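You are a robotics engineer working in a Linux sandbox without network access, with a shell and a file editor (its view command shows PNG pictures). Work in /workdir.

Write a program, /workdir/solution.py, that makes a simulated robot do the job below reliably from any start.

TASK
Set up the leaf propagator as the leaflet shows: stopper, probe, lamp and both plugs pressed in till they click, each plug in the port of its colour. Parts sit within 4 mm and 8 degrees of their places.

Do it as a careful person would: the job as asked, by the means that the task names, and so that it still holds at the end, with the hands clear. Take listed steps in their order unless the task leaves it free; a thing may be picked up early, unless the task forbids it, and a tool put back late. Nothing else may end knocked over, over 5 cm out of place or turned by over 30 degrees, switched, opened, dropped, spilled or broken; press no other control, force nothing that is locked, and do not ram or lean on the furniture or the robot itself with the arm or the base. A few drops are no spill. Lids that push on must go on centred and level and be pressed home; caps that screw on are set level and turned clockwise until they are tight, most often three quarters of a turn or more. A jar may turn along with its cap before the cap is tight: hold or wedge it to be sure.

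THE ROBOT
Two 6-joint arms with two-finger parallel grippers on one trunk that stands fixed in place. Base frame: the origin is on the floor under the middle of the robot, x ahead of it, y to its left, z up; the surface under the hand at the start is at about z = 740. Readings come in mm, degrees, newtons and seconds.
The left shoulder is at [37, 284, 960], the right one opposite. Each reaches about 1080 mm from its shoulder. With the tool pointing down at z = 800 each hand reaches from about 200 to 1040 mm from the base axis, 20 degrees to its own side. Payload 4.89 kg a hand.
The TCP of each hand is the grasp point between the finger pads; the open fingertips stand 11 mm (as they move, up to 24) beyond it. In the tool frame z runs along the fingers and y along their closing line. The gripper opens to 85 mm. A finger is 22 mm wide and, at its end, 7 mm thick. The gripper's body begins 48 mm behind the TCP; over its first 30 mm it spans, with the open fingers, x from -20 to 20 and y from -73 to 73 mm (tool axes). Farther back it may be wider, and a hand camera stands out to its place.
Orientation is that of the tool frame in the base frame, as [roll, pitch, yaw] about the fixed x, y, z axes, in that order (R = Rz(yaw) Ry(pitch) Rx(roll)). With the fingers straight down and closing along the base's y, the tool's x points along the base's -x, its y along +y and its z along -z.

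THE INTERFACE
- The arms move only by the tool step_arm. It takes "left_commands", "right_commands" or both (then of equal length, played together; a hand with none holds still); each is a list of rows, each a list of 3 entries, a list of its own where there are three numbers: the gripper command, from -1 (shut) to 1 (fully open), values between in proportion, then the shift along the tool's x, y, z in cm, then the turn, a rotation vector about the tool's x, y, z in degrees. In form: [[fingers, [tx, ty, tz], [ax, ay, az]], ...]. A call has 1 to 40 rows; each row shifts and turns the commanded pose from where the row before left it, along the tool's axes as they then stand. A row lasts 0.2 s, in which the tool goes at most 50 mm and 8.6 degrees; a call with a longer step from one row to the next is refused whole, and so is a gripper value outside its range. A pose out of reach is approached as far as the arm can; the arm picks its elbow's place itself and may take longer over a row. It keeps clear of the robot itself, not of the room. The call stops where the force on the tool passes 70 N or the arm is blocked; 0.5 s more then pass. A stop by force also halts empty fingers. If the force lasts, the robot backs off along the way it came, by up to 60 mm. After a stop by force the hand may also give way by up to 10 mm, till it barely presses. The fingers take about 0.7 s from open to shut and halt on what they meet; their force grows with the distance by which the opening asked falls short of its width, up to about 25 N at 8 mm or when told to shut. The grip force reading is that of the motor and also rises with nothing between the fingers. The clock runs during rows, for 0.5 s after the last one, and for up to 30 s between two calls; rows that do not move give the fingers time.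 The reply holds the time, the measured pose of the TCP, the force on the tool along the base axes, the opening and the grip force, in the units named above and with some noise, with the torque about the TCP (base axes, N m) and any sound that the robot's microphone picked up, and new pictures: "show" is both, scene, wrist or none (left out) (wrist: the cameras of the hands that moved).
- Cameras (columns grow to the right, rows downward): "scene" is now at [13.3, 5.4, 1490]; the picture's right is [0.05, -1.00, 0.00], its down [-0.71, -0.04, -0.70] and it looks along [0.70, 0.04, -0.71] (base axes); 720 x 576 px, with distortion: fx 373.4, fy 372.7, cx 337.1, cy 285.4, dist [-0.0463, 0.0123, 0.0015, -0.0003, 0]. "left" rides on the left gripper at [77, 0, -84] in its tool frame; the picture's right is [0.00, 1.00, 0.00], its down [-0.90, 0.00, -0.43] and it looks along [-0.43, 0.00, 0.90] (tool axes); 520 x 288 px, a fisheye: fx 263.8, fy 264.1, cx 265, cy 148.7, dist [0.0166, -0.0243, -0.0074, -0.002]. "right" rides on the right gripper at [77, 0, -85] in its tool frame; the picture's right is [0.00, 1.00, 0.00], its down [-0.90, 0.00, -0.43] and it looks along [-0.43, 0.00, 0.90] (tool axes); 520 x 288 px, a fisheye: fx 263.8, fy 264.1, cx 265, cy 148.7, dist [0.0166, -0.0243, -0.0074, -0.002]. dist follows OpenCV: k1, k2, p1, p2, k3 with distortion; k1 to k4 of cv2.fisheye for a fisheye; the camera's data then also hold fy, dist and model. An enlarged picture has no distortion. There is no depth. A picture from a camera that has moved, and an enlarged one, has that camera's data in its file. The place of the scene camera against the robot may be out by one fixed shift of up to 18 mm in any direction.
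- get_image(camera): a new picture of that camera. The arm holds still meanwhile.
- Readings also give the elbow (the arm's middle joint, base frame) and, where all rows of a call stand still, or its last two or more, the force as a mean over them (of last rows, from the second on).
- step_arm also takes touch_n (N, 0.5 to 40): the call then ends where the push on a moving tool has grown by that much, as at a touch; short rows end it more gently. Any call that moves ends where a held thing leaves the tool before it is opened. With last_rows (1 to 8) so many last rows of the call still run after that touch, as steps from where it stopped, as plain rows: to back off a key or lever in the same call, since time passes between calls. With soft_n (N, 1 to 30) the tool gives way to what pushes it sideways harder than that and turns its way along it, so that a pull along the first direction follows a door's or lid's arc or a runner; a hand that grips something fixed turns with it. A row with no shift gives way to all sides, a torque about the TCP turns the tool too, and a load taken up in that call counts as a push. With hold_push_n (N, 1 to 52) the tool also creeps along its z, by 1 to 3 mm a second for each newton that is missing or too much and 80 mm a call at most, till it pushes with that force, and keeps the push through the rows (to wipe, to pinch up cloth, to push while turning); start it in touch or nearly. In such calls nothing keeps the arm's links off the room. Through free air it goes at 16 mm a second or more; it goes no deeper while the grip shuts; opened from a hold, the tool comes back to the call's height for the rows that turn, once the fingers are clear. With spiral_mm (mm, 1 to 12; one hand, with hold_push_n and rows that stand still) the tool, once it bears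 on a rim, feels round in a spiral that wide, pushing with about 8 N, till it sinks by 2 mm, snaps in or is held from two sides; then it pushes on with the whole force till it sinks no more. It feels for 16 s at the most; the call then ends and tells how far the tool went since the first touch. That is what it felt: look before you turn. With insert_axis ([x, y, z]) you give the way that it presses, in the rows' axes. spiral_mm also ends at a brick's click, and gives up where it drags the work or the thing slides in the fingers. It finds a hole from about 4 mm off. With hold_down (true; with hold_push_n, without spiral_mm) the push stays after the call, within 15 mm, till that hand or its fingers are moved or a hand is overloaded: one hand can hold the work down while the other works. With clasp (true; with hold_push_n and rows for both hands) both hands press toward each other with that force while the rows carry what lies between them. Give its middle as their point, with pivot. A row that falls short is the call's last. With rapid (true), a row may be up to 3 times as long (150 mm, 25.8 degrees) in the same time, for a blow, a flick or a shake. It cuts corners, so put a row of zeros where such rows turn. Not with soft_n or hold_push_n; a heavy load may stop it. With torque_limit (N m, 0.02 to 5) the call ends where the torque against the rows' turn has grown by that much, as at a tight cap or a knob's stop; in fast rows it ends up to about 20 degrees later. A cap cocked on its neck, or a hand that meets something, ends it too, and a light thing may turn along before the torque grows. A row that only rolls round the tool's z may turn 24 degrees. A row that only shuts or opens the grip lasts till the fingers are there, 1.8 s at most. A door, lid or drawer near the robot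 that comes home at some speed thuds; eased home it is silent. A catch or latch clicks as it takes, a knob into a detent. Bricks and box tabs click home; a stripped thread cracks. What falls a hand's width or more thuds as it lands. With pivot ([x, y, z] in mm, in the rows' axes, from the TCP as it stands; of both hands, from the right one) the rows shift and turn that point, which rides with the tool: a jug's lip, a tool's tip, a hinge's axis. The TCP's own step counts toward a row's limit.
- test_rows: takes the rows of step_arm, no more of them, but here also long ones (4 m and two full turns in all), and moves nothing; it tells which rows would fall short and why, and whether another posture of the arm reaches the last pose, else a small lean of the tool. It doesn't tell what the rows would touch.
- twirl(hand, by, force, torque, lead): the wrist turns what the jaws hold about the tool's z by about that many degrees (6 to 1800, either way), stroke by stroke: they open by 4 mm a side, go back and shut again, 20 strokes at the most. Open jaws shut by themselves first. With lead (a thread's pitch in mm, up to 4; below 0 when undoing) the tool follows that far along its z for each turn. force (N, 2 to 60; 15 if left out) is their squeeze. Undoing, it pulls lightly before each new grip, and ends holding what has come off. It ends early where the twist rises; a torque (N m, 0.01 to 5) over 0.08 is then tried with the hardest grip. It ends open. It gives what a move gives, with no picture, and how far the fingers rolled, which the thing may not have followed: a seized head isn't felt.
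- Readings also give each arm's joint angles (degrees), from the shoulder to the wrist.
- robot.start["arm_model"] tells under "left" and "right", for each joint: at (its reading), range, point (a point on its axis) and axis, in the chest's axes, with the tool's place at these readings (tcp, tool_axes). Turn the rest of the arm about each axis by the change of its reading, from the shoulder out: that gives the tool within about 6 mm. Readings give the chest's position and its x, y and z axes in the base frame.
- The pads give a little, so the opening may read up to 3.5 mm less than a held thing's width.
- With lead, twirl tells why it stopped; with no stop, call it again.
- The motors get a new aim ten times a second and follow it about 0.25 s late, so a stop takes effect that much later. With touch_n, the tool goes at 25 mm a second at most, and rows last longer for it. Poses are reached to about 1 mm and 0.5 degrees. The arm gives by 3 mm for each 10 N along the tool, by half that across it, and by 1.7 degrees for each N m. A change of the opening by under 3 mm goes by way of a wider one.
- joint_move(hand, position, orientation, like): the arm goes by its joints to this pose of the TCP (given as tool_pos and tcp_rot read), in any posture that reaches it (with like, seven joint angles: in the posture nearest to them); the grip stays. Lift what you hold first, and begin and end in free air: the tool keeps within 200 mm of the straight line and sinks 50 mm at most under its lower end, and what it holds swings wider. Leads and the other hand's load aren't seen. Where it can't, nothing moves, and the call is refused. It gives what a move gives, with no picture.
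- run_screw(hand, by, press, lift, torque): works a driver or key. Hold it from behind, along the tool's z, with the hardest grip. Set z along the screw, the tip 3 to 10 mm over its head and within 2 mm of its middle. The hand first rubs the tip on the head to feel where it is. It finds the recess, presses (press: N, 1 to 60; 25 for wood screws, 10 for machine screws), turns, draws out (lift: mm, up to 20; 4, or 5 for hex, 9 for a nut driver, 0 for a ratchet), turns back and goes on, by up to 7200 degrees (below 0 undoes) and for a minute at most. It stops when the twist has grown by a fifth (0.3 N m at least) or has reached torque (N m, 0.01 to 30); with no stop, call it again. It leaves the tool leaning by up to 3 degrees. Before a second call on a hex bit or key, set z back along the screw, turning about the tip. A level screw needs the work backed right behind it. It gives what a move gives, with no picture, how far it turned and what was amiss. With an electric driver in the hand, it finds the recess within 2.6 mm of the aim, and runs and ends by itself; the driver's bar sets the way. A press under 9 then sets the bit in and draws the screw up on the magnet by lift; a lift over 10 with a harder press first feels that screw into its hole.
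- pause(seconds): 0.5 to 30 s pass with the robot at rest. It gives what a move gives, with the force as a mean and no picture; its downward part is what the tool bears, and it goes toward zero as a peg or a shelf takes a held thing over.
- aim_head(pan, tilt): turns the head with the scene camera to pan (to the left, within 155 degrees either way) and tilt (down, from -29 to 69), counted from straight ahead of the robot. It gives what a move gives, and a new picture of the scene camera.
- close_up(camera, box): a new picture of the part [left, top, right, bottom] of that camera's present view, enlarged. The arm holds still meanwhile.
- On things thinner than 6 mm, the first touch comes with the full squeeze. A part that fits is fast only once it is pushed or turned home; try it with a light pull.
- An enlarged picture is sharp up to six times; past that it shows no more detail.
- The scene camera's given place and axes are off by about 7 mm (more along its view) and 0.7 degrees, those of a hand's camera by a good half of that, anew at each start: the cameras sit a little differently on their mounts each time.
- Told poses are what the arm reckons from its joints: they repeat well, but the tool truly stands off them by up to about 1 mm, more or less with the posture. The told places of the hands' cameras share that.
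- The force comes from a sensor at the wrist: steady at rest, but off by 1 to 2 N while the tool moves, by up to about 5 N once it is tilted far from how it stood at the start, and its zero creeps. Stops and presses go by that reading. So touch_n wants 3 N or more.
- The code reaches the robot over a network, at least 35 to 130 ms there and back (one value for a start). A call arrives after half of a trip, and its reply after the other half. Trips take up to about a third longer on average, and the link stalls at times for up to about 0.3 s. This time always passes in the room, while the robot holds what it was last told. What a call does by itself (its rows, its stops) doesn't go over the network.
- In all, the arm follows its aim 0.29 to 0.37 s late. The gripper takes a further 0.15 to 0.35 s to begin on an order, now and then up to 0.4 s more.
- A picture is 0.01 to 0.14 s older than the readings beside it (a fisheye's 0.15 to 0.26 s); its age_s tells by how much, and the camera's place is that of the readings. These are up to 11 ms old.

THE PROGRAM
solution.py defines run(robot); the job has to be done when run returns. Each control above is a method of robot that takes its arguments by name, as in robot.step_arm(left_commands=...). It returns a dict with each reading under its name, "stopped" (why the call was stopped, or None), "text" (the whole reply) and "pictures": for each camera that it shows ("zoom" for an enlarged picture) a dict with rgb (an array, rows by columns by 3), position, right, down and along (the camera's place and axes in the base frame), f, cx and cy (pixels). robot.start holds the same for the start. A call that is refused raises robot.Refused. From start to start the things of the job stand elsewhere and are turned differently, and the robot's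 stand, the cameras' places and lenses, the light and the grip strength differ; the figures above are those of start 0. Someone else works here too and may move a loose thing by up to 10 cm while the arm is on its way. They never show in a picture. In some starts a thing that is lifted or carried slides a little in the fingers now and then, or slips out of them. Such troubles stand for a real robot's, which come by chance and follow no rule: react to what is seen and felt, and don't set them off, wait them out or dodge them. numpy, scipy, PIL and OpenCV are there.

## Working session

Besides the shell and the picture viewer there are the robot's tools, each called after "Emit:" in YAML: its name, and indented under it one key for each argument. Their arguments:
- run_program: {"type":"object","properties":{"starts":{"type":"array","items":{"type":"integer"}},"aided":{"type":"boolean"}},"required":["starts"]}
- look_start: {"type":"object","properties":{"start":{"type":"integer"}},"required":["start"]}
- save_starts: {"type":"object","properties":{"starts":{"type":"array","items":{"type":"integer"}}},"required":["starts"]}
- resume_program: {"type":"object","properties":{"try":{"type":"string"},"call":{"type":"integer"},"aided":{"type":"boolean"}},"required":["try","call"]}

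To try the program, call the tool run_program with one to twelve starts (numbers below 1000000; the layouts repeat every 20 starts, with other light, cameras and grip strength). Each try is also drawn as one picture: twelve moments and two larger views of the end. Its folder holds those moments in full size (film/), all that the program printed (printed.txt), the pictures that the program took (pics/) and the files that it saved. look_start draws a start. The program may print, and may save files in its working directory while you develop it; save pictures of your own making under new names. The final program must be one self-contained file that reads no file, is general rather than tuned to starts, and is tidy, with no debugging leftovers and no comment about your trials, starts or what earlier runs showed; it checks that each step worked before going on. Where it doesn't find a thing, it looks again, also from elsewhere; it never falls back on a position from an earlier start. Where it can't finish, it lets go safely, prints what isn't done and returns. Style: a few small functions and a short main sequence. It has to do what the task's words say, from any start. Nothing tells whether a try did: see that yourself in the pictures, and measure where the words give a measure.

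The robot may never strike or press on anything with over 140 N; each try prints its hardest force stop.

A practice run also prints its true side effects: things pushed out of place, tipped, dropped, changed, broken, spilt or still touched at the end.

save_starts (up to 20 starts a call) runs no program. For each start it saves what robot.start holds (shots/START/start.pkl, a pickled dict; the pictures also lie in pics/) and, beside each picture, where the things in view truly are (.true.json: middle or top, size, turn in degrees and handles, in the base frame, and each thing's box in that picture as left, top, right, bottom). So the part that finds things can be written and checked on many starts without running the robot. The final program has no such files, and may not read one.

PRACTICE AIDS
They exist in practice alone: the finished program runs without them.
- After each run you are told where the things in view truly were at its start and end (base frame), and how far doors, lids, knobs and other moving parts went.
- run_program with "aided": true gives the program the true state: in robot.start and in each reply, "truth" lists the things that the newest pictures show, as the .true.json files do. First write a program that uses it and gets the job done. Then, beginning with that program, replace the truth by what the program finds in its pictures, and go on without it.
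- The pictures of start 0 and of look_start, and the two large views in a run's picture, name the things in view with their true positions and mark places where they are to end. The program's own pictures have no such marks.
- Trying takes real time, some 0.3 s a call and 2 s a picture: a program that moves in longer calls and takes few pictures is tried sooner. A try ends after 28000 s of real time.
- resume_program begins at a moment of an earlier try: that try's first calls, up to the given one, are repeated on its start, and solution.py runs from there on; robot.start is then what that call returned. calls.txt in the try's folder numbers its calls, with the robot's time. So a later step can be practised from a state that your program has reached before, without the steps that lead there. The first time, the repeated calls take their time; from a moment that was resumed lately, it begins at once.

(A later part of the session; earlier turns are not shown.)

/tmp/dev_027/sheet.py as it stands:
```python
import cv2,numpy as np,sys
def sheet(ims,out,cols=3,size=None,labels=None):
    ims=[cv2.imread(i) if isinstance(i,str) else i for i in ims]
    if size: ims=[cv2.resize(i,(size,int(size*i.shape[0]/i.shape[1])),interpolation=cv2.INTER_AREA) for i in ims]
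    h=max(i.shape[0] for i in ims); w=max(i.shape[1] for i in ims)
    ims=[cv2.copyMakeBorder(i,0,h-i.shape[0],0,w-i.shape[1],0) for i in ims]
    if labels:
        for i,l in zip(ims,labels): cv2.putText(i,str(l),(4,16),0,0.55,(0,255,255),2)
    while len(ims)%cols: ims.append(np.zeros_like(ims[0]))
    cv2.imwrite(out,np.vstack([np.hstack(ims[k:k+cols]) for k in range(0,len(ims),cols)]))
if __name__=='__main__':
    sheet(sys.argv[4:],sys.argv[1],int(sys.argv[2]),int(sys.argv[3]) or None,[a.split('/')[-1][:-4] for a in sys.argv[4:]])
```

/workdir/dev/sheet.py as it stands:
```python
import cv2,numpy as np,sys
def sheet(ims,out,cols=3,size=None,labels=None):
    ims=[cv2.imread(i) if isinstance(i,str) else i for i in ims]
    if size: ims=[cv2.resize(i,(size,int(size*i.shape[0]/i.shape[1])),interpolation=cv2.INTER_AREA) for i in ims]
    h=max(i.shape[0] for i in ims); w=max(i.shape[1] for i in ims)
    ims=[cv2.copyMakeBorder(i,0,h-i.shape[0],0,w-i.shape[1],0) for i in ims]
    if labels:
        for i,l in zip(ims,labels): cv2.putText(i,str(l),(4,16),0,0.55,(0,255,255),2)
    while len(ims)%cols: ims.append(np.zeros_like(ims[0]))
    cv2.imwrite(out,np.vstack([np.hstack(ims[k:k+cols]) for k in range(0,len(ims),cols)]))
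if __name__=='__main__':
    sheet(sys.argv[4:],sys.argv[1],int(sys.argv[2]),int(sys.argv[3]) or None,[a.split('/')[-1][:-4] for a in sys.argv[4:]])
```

```bash
cd /workdir/dev; R=../runs/030_start159; Q=../runs/030_start156; python sheet.py /tmp/s.png 5 380 $R/d{260,269,274,283,296,339,354}.jpg $Q/d{256,260,266,271,277}.jpg; ls $R/film $Q/film; grep -E "^\[(27[0-9]|28[0-1]|35[5-9]|360) " $R/log.txt | cut -c1-150; grep -E "^ *(27[7-9]|280|35[6-8])\b" $R/calls.txt
```

```text
../runs/030_start156/film:
00_0s.png
01_55s.png
02_79s.png
03_125s.png
04_161s.png
05_231s.png
06_288s.png
07_397s.png
08_494s.png
09_707s.png
10_830s.png
11_927s.png

../runs/030_start159/film:
00_0s.png
01_61s.png
02_120s.png
03_167s.png
04_241s.png
05_374s.png
06_522s.png
07_791s.png
08_886s.png
09_1027s.png
10_1224s.png
11_1378s.png
[270 1374s] left 1  [ 419.7 -414.8  769. ] F [1.  0.4 3.4] w 16.0 | 
[271 1384s] left 8  [ 419.5 -415.1  822.3] F [ 0.6 -0.6 -0.3] w 16.0 | 
[272 1418s] left 32  [615.7 -24.  919.2] F [ 3.  -4.4 -1.4] w 15.6 | 
[274 1426s] aim probe 0.68 held moved [-0.1 -0.1 -0.3] [ 0.   0.1 -0.4] holder 0.60 moved [-0.6 -0.7  0. ] 
[275 1436s] left 6  [614.6 -22.9 893.8] F [ 1.9 -3.1 -0.8] w 15.6 | 
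[276 1455s] left 18 {'touch_n': 4} [614.2 -23.1 872.5] F [ 2.  -3.2 -1.9] w 15.6 | stopped in row 13 (left hand): the force on the tool changed by as 
[277 1476s] left 15 {'touch_n': 15} [613.9 -22.8 864.2] F [ 2.4 -2.8  8.9] w 15.6 | heard: snap
[278 1486s] left 1  [614.  -22.9 864. ] F [ 2.9 -3.  -0.7] w 24.4 | 
[279 1501s] left 8  [558.1 -32.8 880.8] F [ 3.  -3.5 -1.1] w 24.4 | 
[279 1501s] === install lamp
[280 1533s] left 17  [ 558.6  360.3 1189.4] F [-0.1 -0.8  0.5] w 24.8 | heard: thud
[281 1539s] right 13  [ 618.5 -162.7 1020.2] F [ 1.  -0.1  0.3] w 62.8 | 
[355 1870s] right 4 {'touch_n': 6} [637.4 -91.2 796.3] F [0.4 0.2 0.8] w 47.2 | 
[356 1883s] right 1  [637.5 -91.2 796.7] F [-0.1  0.5  0.9] w 26.8 | 
[357 1897s] right 7  [638.4 -90.7 839. ] F [1.2 0.9 0. ] w 26.8 | 
[358 1906s] right 3  [638.5 -90.2 867.6] F [0.3 0.7 0.7] w 0.0 | stops so far: 1, the hardest at 70 N stopped in row 3 (right hand): the force on the 
[359 1922s] right 1  [638.8 -90.5 866.6] F [1.5 0.8 0.4] w 0.0 | stops so far: 1, the hardest at 70 N
[360 1929s] right 8  [ 634.8 -110.8  923.2] F [0.9 0.6 0.4] w 0.0 | stops so far: 1, the hardest at 70 N
[360 1929s] Trying again: the right hand fell short: stopped in row 3 (right hand): the force on the tool passed its limit at 70 N (the readings are f
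277 543.7 s step_arm
278 545.3 s step_arm
279 547.6 s step_arm
280 552.2 s step_arm
356 701.2 s step_arm
357 703.2 s step_arm
358 704.4 s step_arm
```

View /tmp/s.png

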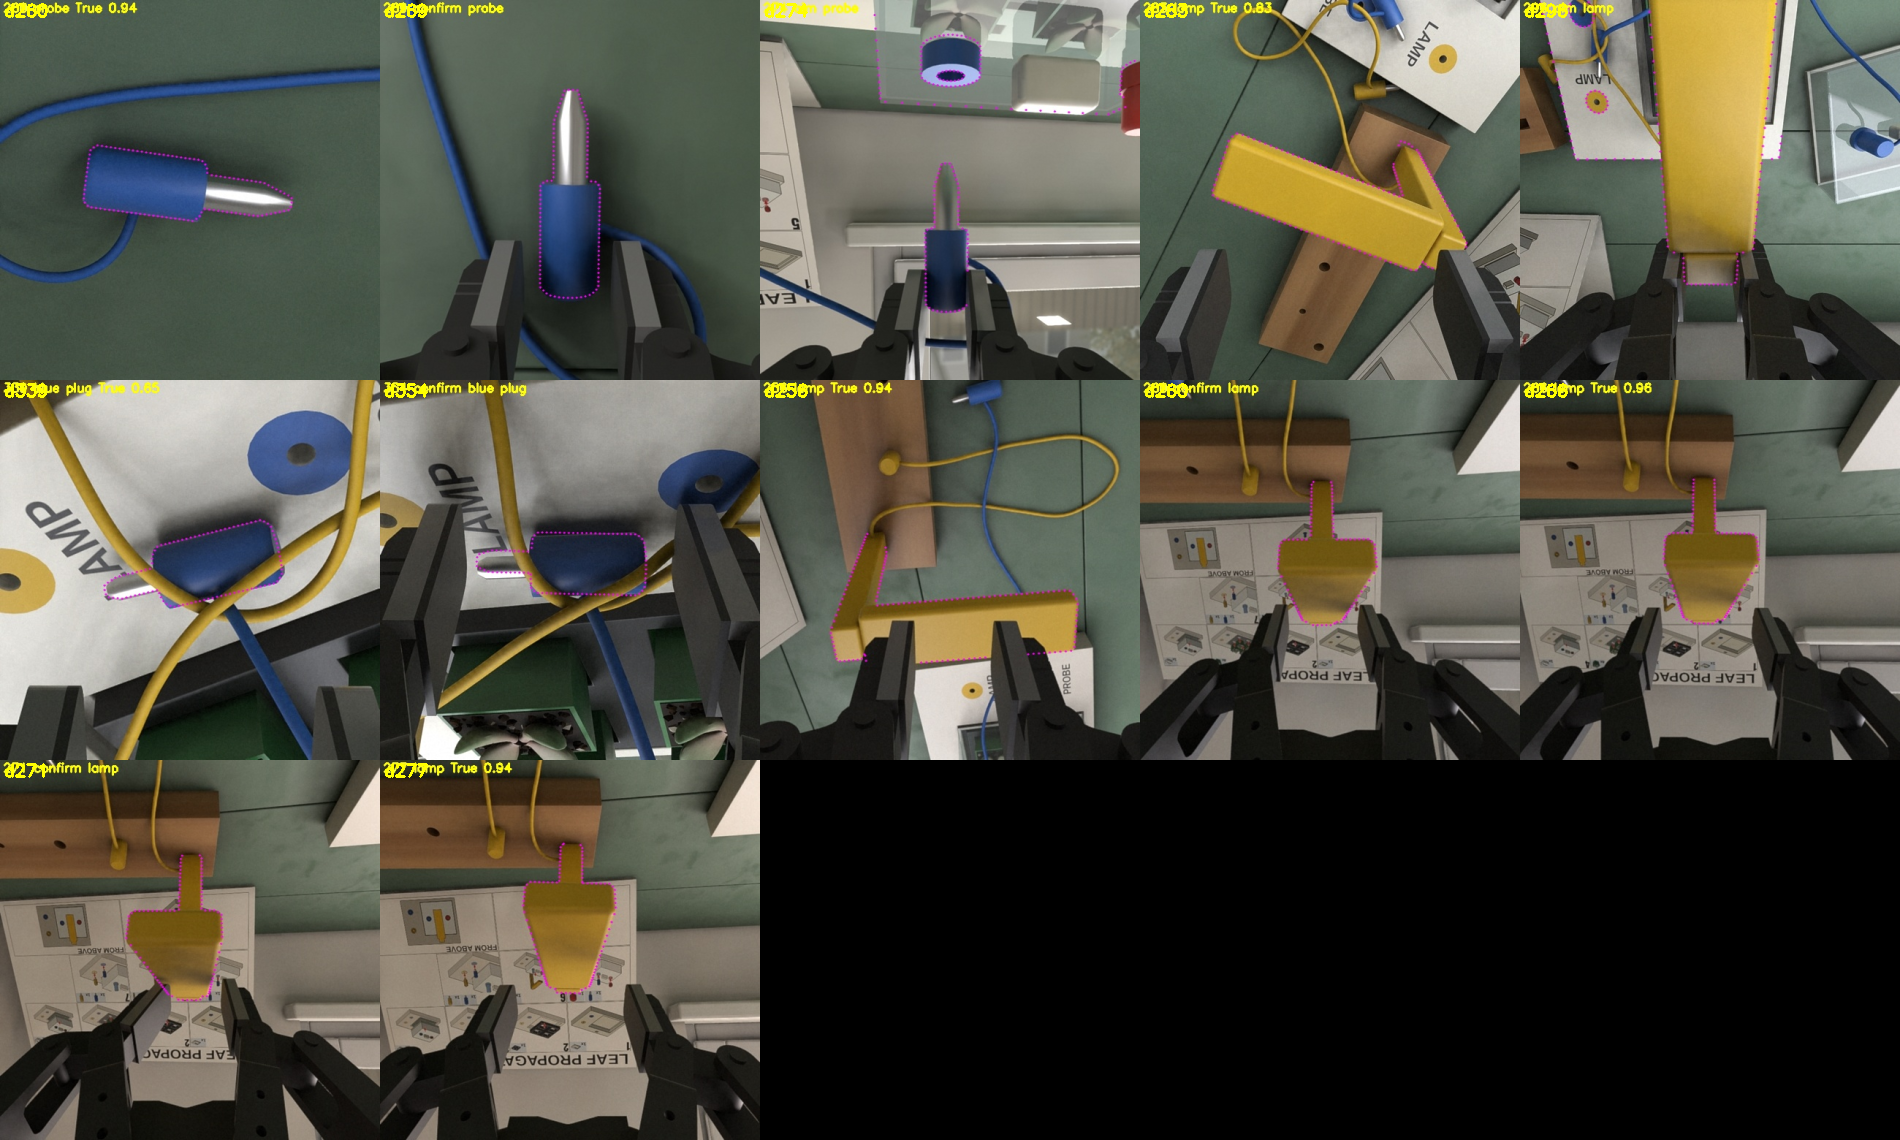

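```bash
cd /workdir/dev; wc -l *.py; cat a_geom.py c_arm.py
```

```text
   150 a_geom.py
   244 b_see.py
   193 c_arm.py
   234 d_parts.py
    96 debug.py
    36 e1.py
    28 e2.py
    30 e3.py
   236 e_bench.py
   344 f_job.py
    56 lib.py
    48 m1.py
    55 m2.py
    21 m3.py
    16 m4.py
    17 pics.py
    10 rep.py
    12 sheet.py
    23 t1.py
    20 t10.py
    19 t11.py
    10 t12.py
    19 t13.py
    19 t14.py
    17 t15.py
    36 t2.py
    17 t3.py
    30 t4.py
    11 t5.py
     9 t6.py
    20 t7.py
    13 t8.py
     9 t9.py
     6 v1.py
    41 x0.py
  2145 total
"""Sets up the leaf propagator: grid, cells, dome, stopper, probe, lamp and plugs, in the leaflet's order.

Lengths are in mm and angles in degrees. A pose is a 4 x 4 matrix in the robot's base frame.
"""
from contextlib import suppress
from copy import copy
from dataclasses import dataclass
from functools import cache, cached_property
from itertools import chain, product

import cv2
import numpy as np
from scipy.ndimage import gaussian_filter1d
from scipy.optimize import least_squares
from scipy.spatial import ConvexHull
from scipy.spatial.transform import Rotation

TABLE = 740.0
UP = np.array([0.0, 0.0, 1.0])
DOWN = np.diag([-1.0, 1.0, -1.0, 1.0])
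RANDOM = np.random.default_rng(1)


class Trouble(Exception):
    """A step did not go as it should."""


def first(item):
    return item[0]


def second(item):
    return item[1]


def ranked(scored):
    return sorted(scored, key=first, reverse=True)


# ---------------------------------------------------------------- geometry

def pose(position, rotation=np.eye(3)):
    result = np.eye(4)
    result[:3, :3], result[:3, 3] = rotation, position
    return result


def shift(x=0.0, y=0.0, z=0.0):
    return pose([x, y, z])


def turn(axis, angle):
    return pose(0, Rotation.from_euler(axis, angle, degrees=True).as_matrix())


def nudge(six):
    """The pose made of a shift and a rotation vector."""
    return pose(six[:3], cv2.Rodrigues(np.radians(six[3:]))[0])


def inv(T):
    return np.linalg.inv(T)


def apply(T, points):
    return np.asarray(points, float) @ T[:3, :3].T + T[:3, 3]


def unit(v):
    return v / (np.linalg.norm(v, axis=-1, keepdims=True) + 1e-12)


def gap(A, B):
    return np.linalg.norm(A[:3, 3] - B[:3, 3])


def angle(a, b):
    return np.degrees(np.arccos(np.clip(unit(a) @ unit(b), -1, 1)))


def heading(v):
    return np.degrees(np.arctan2(v[1], v[0]))


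def rect(w, h, z, x=0.0, y=0.0):
    return np.array([[x + a * w / 2, y + b * h / 2, z] for a, b in product((-1, 1), repeat=2)])


def disc(diameter, z, x=0.0, y=0.0):
    a = np.linspace(0, 2 * np.pi, 48, endpoint=False)
    return np.c_[x + diameter / 2 * np.cos(a), y + diameter / 2 * np.sin(a), np.full(48, z)]


def solid(*faces):
    return np.vstack(faces)


def is_solid(points):
    return np.linalg.matrix_rank(points - points[0], 0.01) == 3


def surface(points, count):
    """Points spread evenly over a convex solid, each with its outward normal times its share of the area."""
    hull = ConvexHull(points)
    a, b, c = points[hull.simplices].transpose(1, 0, 2)
    areas = np.cumsum(np.linalg.norm(np.cross(b - a, c - a), axis=1) / 2)
    k = np.searchsorted(areas, (np.arange(count) + 0.5) / count * areas[-1])
    u, v = (np.arange(count)[:, None] * [0.7549, 0.5698] % 1).T[..., None]
    return a[k] + np.sqrt(u) * ((b - a)[k] + v * (c - b)[k]), hull.equations[k, :3] * areas[-1] / count


def box(xs, ys, zs):
    """A box as the pose of its middle and its half sizes."""
    low, high = np.sort([xs, ys, zs]).T
    return pose((low + high) / 2), (high - low) / 2


def corners(boxes):
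    return np.vstack([apply(middle, half * np.array(list(product((-1, 1), repeat=3)))) for middle, half in boxes])


def bevelled(piece, bevel):
    middle, half = piece
    return corners([(middle, half - bevel * (1 - axis)) for axis in np.eye(3)])


def placed(T, boxes):
    return [(T @ middle, half) for middle, half in boxes]


def distance(points, boxes):
    """How far each point is from the nearest box; below zero inside one."""
    nearest = np.full(len(points), np.inf)
    for middle, half in boxes:
        out = np.abs((points - middle[:3, 3]) @ middle[:3, :3]) - half
        nearest = np.minimum(nearest, np.linalg.norm(np.maximum(out, 0), axis=1) + np.minimum(out.max(1), 0))
    return nearest


def hidden(eye, points, boxes):
    """Which points a box hides from the eye."""
    result = np.zeros(len(points), bool)
    for middle, half in boxes:
        start, ends = apply(inv(middle), eye), apply(inv(middle), points)
        cuts = (np.array([[-half], [half]]) - start) / (ends - start + 1e-9)
        enter, leave = cuts.min(0).max(1), cuts.max(0).min(1)
        result |= (enter < leave) & (enter < 0.985) & (leave > 0)
    return result


# ---------------------------------------------------------------- the robot

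UPPER_ARM, FOREARM, WRIST, TOOL, SIDEWAYS = 425.0, 392.0, 100.0, 242.0, 134.0
OPEN, HOVER = 85.0, 80.0
MOUNT = shift(77.0, 0.0, -84.5) @ turn("y", -25.5) @ turn("z", 90)
STILL = [[0, 0, 0], [0, 0, 0]]
OPEN_PADS = [(np.array([[a * x, s * y, z] for a in (-1, 1) for y in (42.55, 49.55) for x, z in ((8, 10.2), (10.75, 7.4), (10.75, -27))]),
              "any") for s in (-1, 1)]


def tip(width):
    """How far the fingertips stand beyond the TCP at this opening."""
    return np.interp(width, [0, 15, 30, 45, 60, 85], [24.3, 24.4, 23.7, 21.8, 18.9, 11.0])


def fingers(width):
    end, half = tip(width), width / 2
    return [box((-x, x), (s * half, s * (half + y)), (end - far, end - near))
            for s in (-1, 1) for x, y, near, far in ((8, 7, 0, 4), (11, 7, 3, 38), (8, 14, 20, 38), (19, 28, 38, 62))]


def gripper(width):
    """The gripper and its camera as boxes in the tool frame."""
    return fingers(width) + [box((-20, 20), (-60 - width / 6, 60 + width / 6), (-85, -42)),
                             box((-38, 38), (-42, 42), (-142, -70)), box((62, 104), (-17, 17), (-118, -80))]


def skin(boxes):
    """Points spread over the faces of boxes."""
    clouds = []
    for middle, half in boxes:
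        grid = np.array(list(product(*(np.linspace(-1, 1, min(int(h / 8), 4) + 2) for h in half))))
        clouds.append(apply(middle, grid[np.abs(grid).max(1) > 0.999] * half))
    return np.vstack(clouds)


@cache
def hand(width):
    return skin(gripper(width))


class Link:
    """The robot, its latest readings, its head camera and the number of catches that have been heard to hold."""

    def __init__(self, robot):
        self.robot, self.state = robot, robot.start
        self.correction, self.latched = np.eye(4), 0

    def call(self, name, **arguments):
        try:
            self.state = {**self.state, "text": "", **getattr(self.robot, name)(**arguments)}
        except self.robot.Refused as refusal:
            raise Trouble(f"{name} was refused: {refusal}") from refusal
        self.latched += sum(line.count("snap") - line.count("pop") for line in self.state["text"].splitlines() if line.startswith("heard"))
        return self.state

    def zoom(self, camera, centre, half):
        size = np.array(self.robot.start["pictures"][camera]["rgb"].shape[1::-1])
        half = np.minimum(half, size / 2)
        centre = np.clip(centre, half, size - half)
        return self.call("close_up", camera=camera, box=np.r_[centre - half, centre + half].round(1).tolist())["pictures"]["zoom"]

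    def overview(self, balls):
        """Enlarged pictures of balls in the room, taken by the head's camera."""
        lens, views = self.call("aim_head", pan=0, tilt=48)["pictures"]["scene"], []
        camera = self.correction @ pose(lens["position"], np.array([lens[k] for k in ("right", "down", "along")]).T)
        for centre, radius in balls:
            q = apply(inv(camera), centre)
            picture = self.zoom("scene", q[:2] / q[2] * lens["f"] + [lens["cx"], lens["cy"]], lens["f"] * radius / q[2] * np.array([1, 0.8]))
            views.append(View(picture, camera, centre, radius))
        return views


class Arm:
    def __init__(self, link, side):
        self.link, self.side, self.sign = link, side, 1 if side == "left" else -1
        start = link.robot.start
        self.shoulder = np.add(start["chest position"], start["arm_model"][side]["point"][0])
        self.rest = shift(560, self.sign * 360, TABLE + 450) @ DOWN
        self.opening, self.mount, self.cast = OPEN, MOUNT, None
        self.load = self.held = None

    def reading(self, name):
        return np.array(self.link.state[f"{self.side}_{name}"], float)

    @property
    def pose(self):
        return pose(self.reading("tool_pos"), Rotation.from_euler("xyz", self.reading("tcp_rot"), degrees=True).as_matrix())

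    @property
    def width(self):
        return float(self.reading("grip_width"))

    @property
    def holding(self):
        return self.load is not None and self.width > 7

    @property
    def cloud(self):
        """Points on the hand and on what it holds, in the tool frame."""
        return skin(gripper(self.width) + (placed(self.held, self.load.boxes) if self.load else []))

    def sees(self, point):
        q = apply(inv(self.pose @ self.mount), point)
        return q[2] < 320 and angle(q, UP) < 24

    def wrist(self, position, pointing):
        """The wrist's middle, the normal of the arm's plane and the axis of the last joint but one."""
        middle = position - TOOL * pointing
        out = middle - self.shoulder
        yaw = np.arctan2(out[1], out[0]) + self.sign * np.arcsin(min(1, SIDEWAYS / np.hypot(*out[:2])))
        normal = np.array([-np.sin(yaw), np.cos(yaw), 0])
        return middle, normal, unit(np.cross(pointing, normal))

    def roll(self, T):
        axis = self.wrist(T[:3, 3], T[:3, 2])[2]
        return np.degrees(np.arctan2(axis @ T[:3, 1], -axis @ T[:3, 0]))

    def joints(self, T):
        """The places of the arm's joints from the elbow to the flange, or None if the pose is out of reach."""
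        middle, normal, axis = self.wrist(T[:3, 3], T[:3, 2])
        inner = middle - WRIST * axis
        outer = inner + self.sign * (SIDEWAYS - 7) * normal
        root = self.shoulder - self.sign * 7 * normal
        length, along = np.linalg.norm(outer - root), unit(outer - root)
        if (not 175 < length < UPPER_ARM + FOREARM - 10 or middle[0] < 280 or outer[2] < TABLE + 100
                or abs(self.roll(T)) > 170 or abs(normal @ T[:3, 2]) > 0.9):
            return None
        foot = (UPPER_ARM ** 2 - FOREARM ** 2 + length ** 2) / (2 * length)
        elbow = root + foot * along + np.sqrt(UPPER_ARM ** 2 - foot ** 2) * np.cross(along, normal)
        return np.array([elbow, outer, inner, middle, middle + 100 * T[:3, 2]])

    def crowding(self, poses, cloud, obstacles):
        """How close the arm and the points on its tool come to obstacles; infinite if they touch or are out of reach."""
        joints = [self.joints(T) for T in poses]
        if any(places is None for places in joints):
            return np.inf
        spine = np.vstack([np.linspace(places[:-1], places[1:], 5).reshape(-1, 3) for places in joints])
        room = np.r_[distance(spine, obstacles) - np.resize([72, 70, 70, 60], len(spine)), distance(np.vstack([apply(T, cloud) for T in poses]), obstacles)]
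        return np.exp(-room / 6).sum() if room.min() > 0 else np.inf

    def path(self, A, B, stride=45.0):
        """Poses on the straight way from A to B, with the wrist rolling within its range."""
        rolls = self.roll(A), self.roll(B)
        swing = max(abs(rolls[1] - rolls[0]) + angle(A[:3, 2], B[:3, 2]),
                    np.degrees(Rotation.from_matrix(A[:3, :3].T @ B[:3, :3]).magnitude()))
        count, poses = int(max(gap(A, B) / stride, swing / min(7.0, stride / 4))) + 1, []
        for t in np.arange(1, count) / count:
            position, pointing = A[:3, 3] * (1 - t) + B[:3, 3] * t, unit(A[:3, 2] * (1 - t) + B[:3, 2] * t)
            x = -self.wrist(position, pointing)[2]
            poses.append(pose(position, np.c_[x, np.cross(pointing, x), pointing]) @ turn("z", rolls[0] * (1 - t) + rolls[1] * t))
        return poses + [B]

    def step(self, rows, **options):
        command = float(np.clip(self.opening / OPEN * 2 - 1, -1, 1))
        return self.link.call("step_arm", **{f"{self.side}_commands": [[command, *row] for row in rows]}, **options)

    def go(self, *goals, stride=45.0, **options):
        """Moves straight from goal to goal; returns why it was stopped, if it was."""
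        poses, rows = [self.pose], []
        for goal in goals:
            poses += self.path(poses[-1], goal, stride)
        for A, B in zip(poses, poses[1:]):
            move = inv(A) @ B
            twist = Rotation.from_matrix(move[:3, :3]).as_rotvec(degrees=True)
            pieces = int(np.linalg.norm(twist) / 8.5) + 1
            rows += [[(move[:3, 3] / 10 / pieces).tolist(), (twist / pieces).tolist()]] * pieces
            rows += [STILL] * any(B is goal for goal in goals)
        for k in range(0, len(rows), 40):
            if self.step(rows[k:k + 40], **options)["stopped"]:
                break
        return self.link.state["stopped"]

    def reach(self, *goals, **options):
        """Moves straight from goal to goal and insists on getting to the last."""
        stopped = self.go(*goals, **options)
        if stopped or gap(self.pose, goals[-1]) > 8:
            raise Trouble(f"the {self.side} hand fell short: {stopped}")

    def grip(self, opening):
        self.opening = opening
        self.step([STILL])

    def look(self, centre, radius):
        """An enlarged picture of a ball in the room, taken by the hand's camera."""
        self.link.call("pause", seconds=0.5)
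        camera, lens = self.pose @ self.mount, self.link.robot.start["pictures"][self.side]
        q = apply(inv(camera), centre)
        pixel = np.array([lens["cx"], lens["cy"]]) + lens["f"] * np.radians(angle(q, UP)) * unit(q[:2])
        picture = self.link.zoom(self.side, pixel, lens["f"] * max(np.arctan(radius / np.linalg.norm(q)), 0.15))
        return View(picture, camera, centre, radius, placed(self.pose, fingers(self.width)), self.cast)
```

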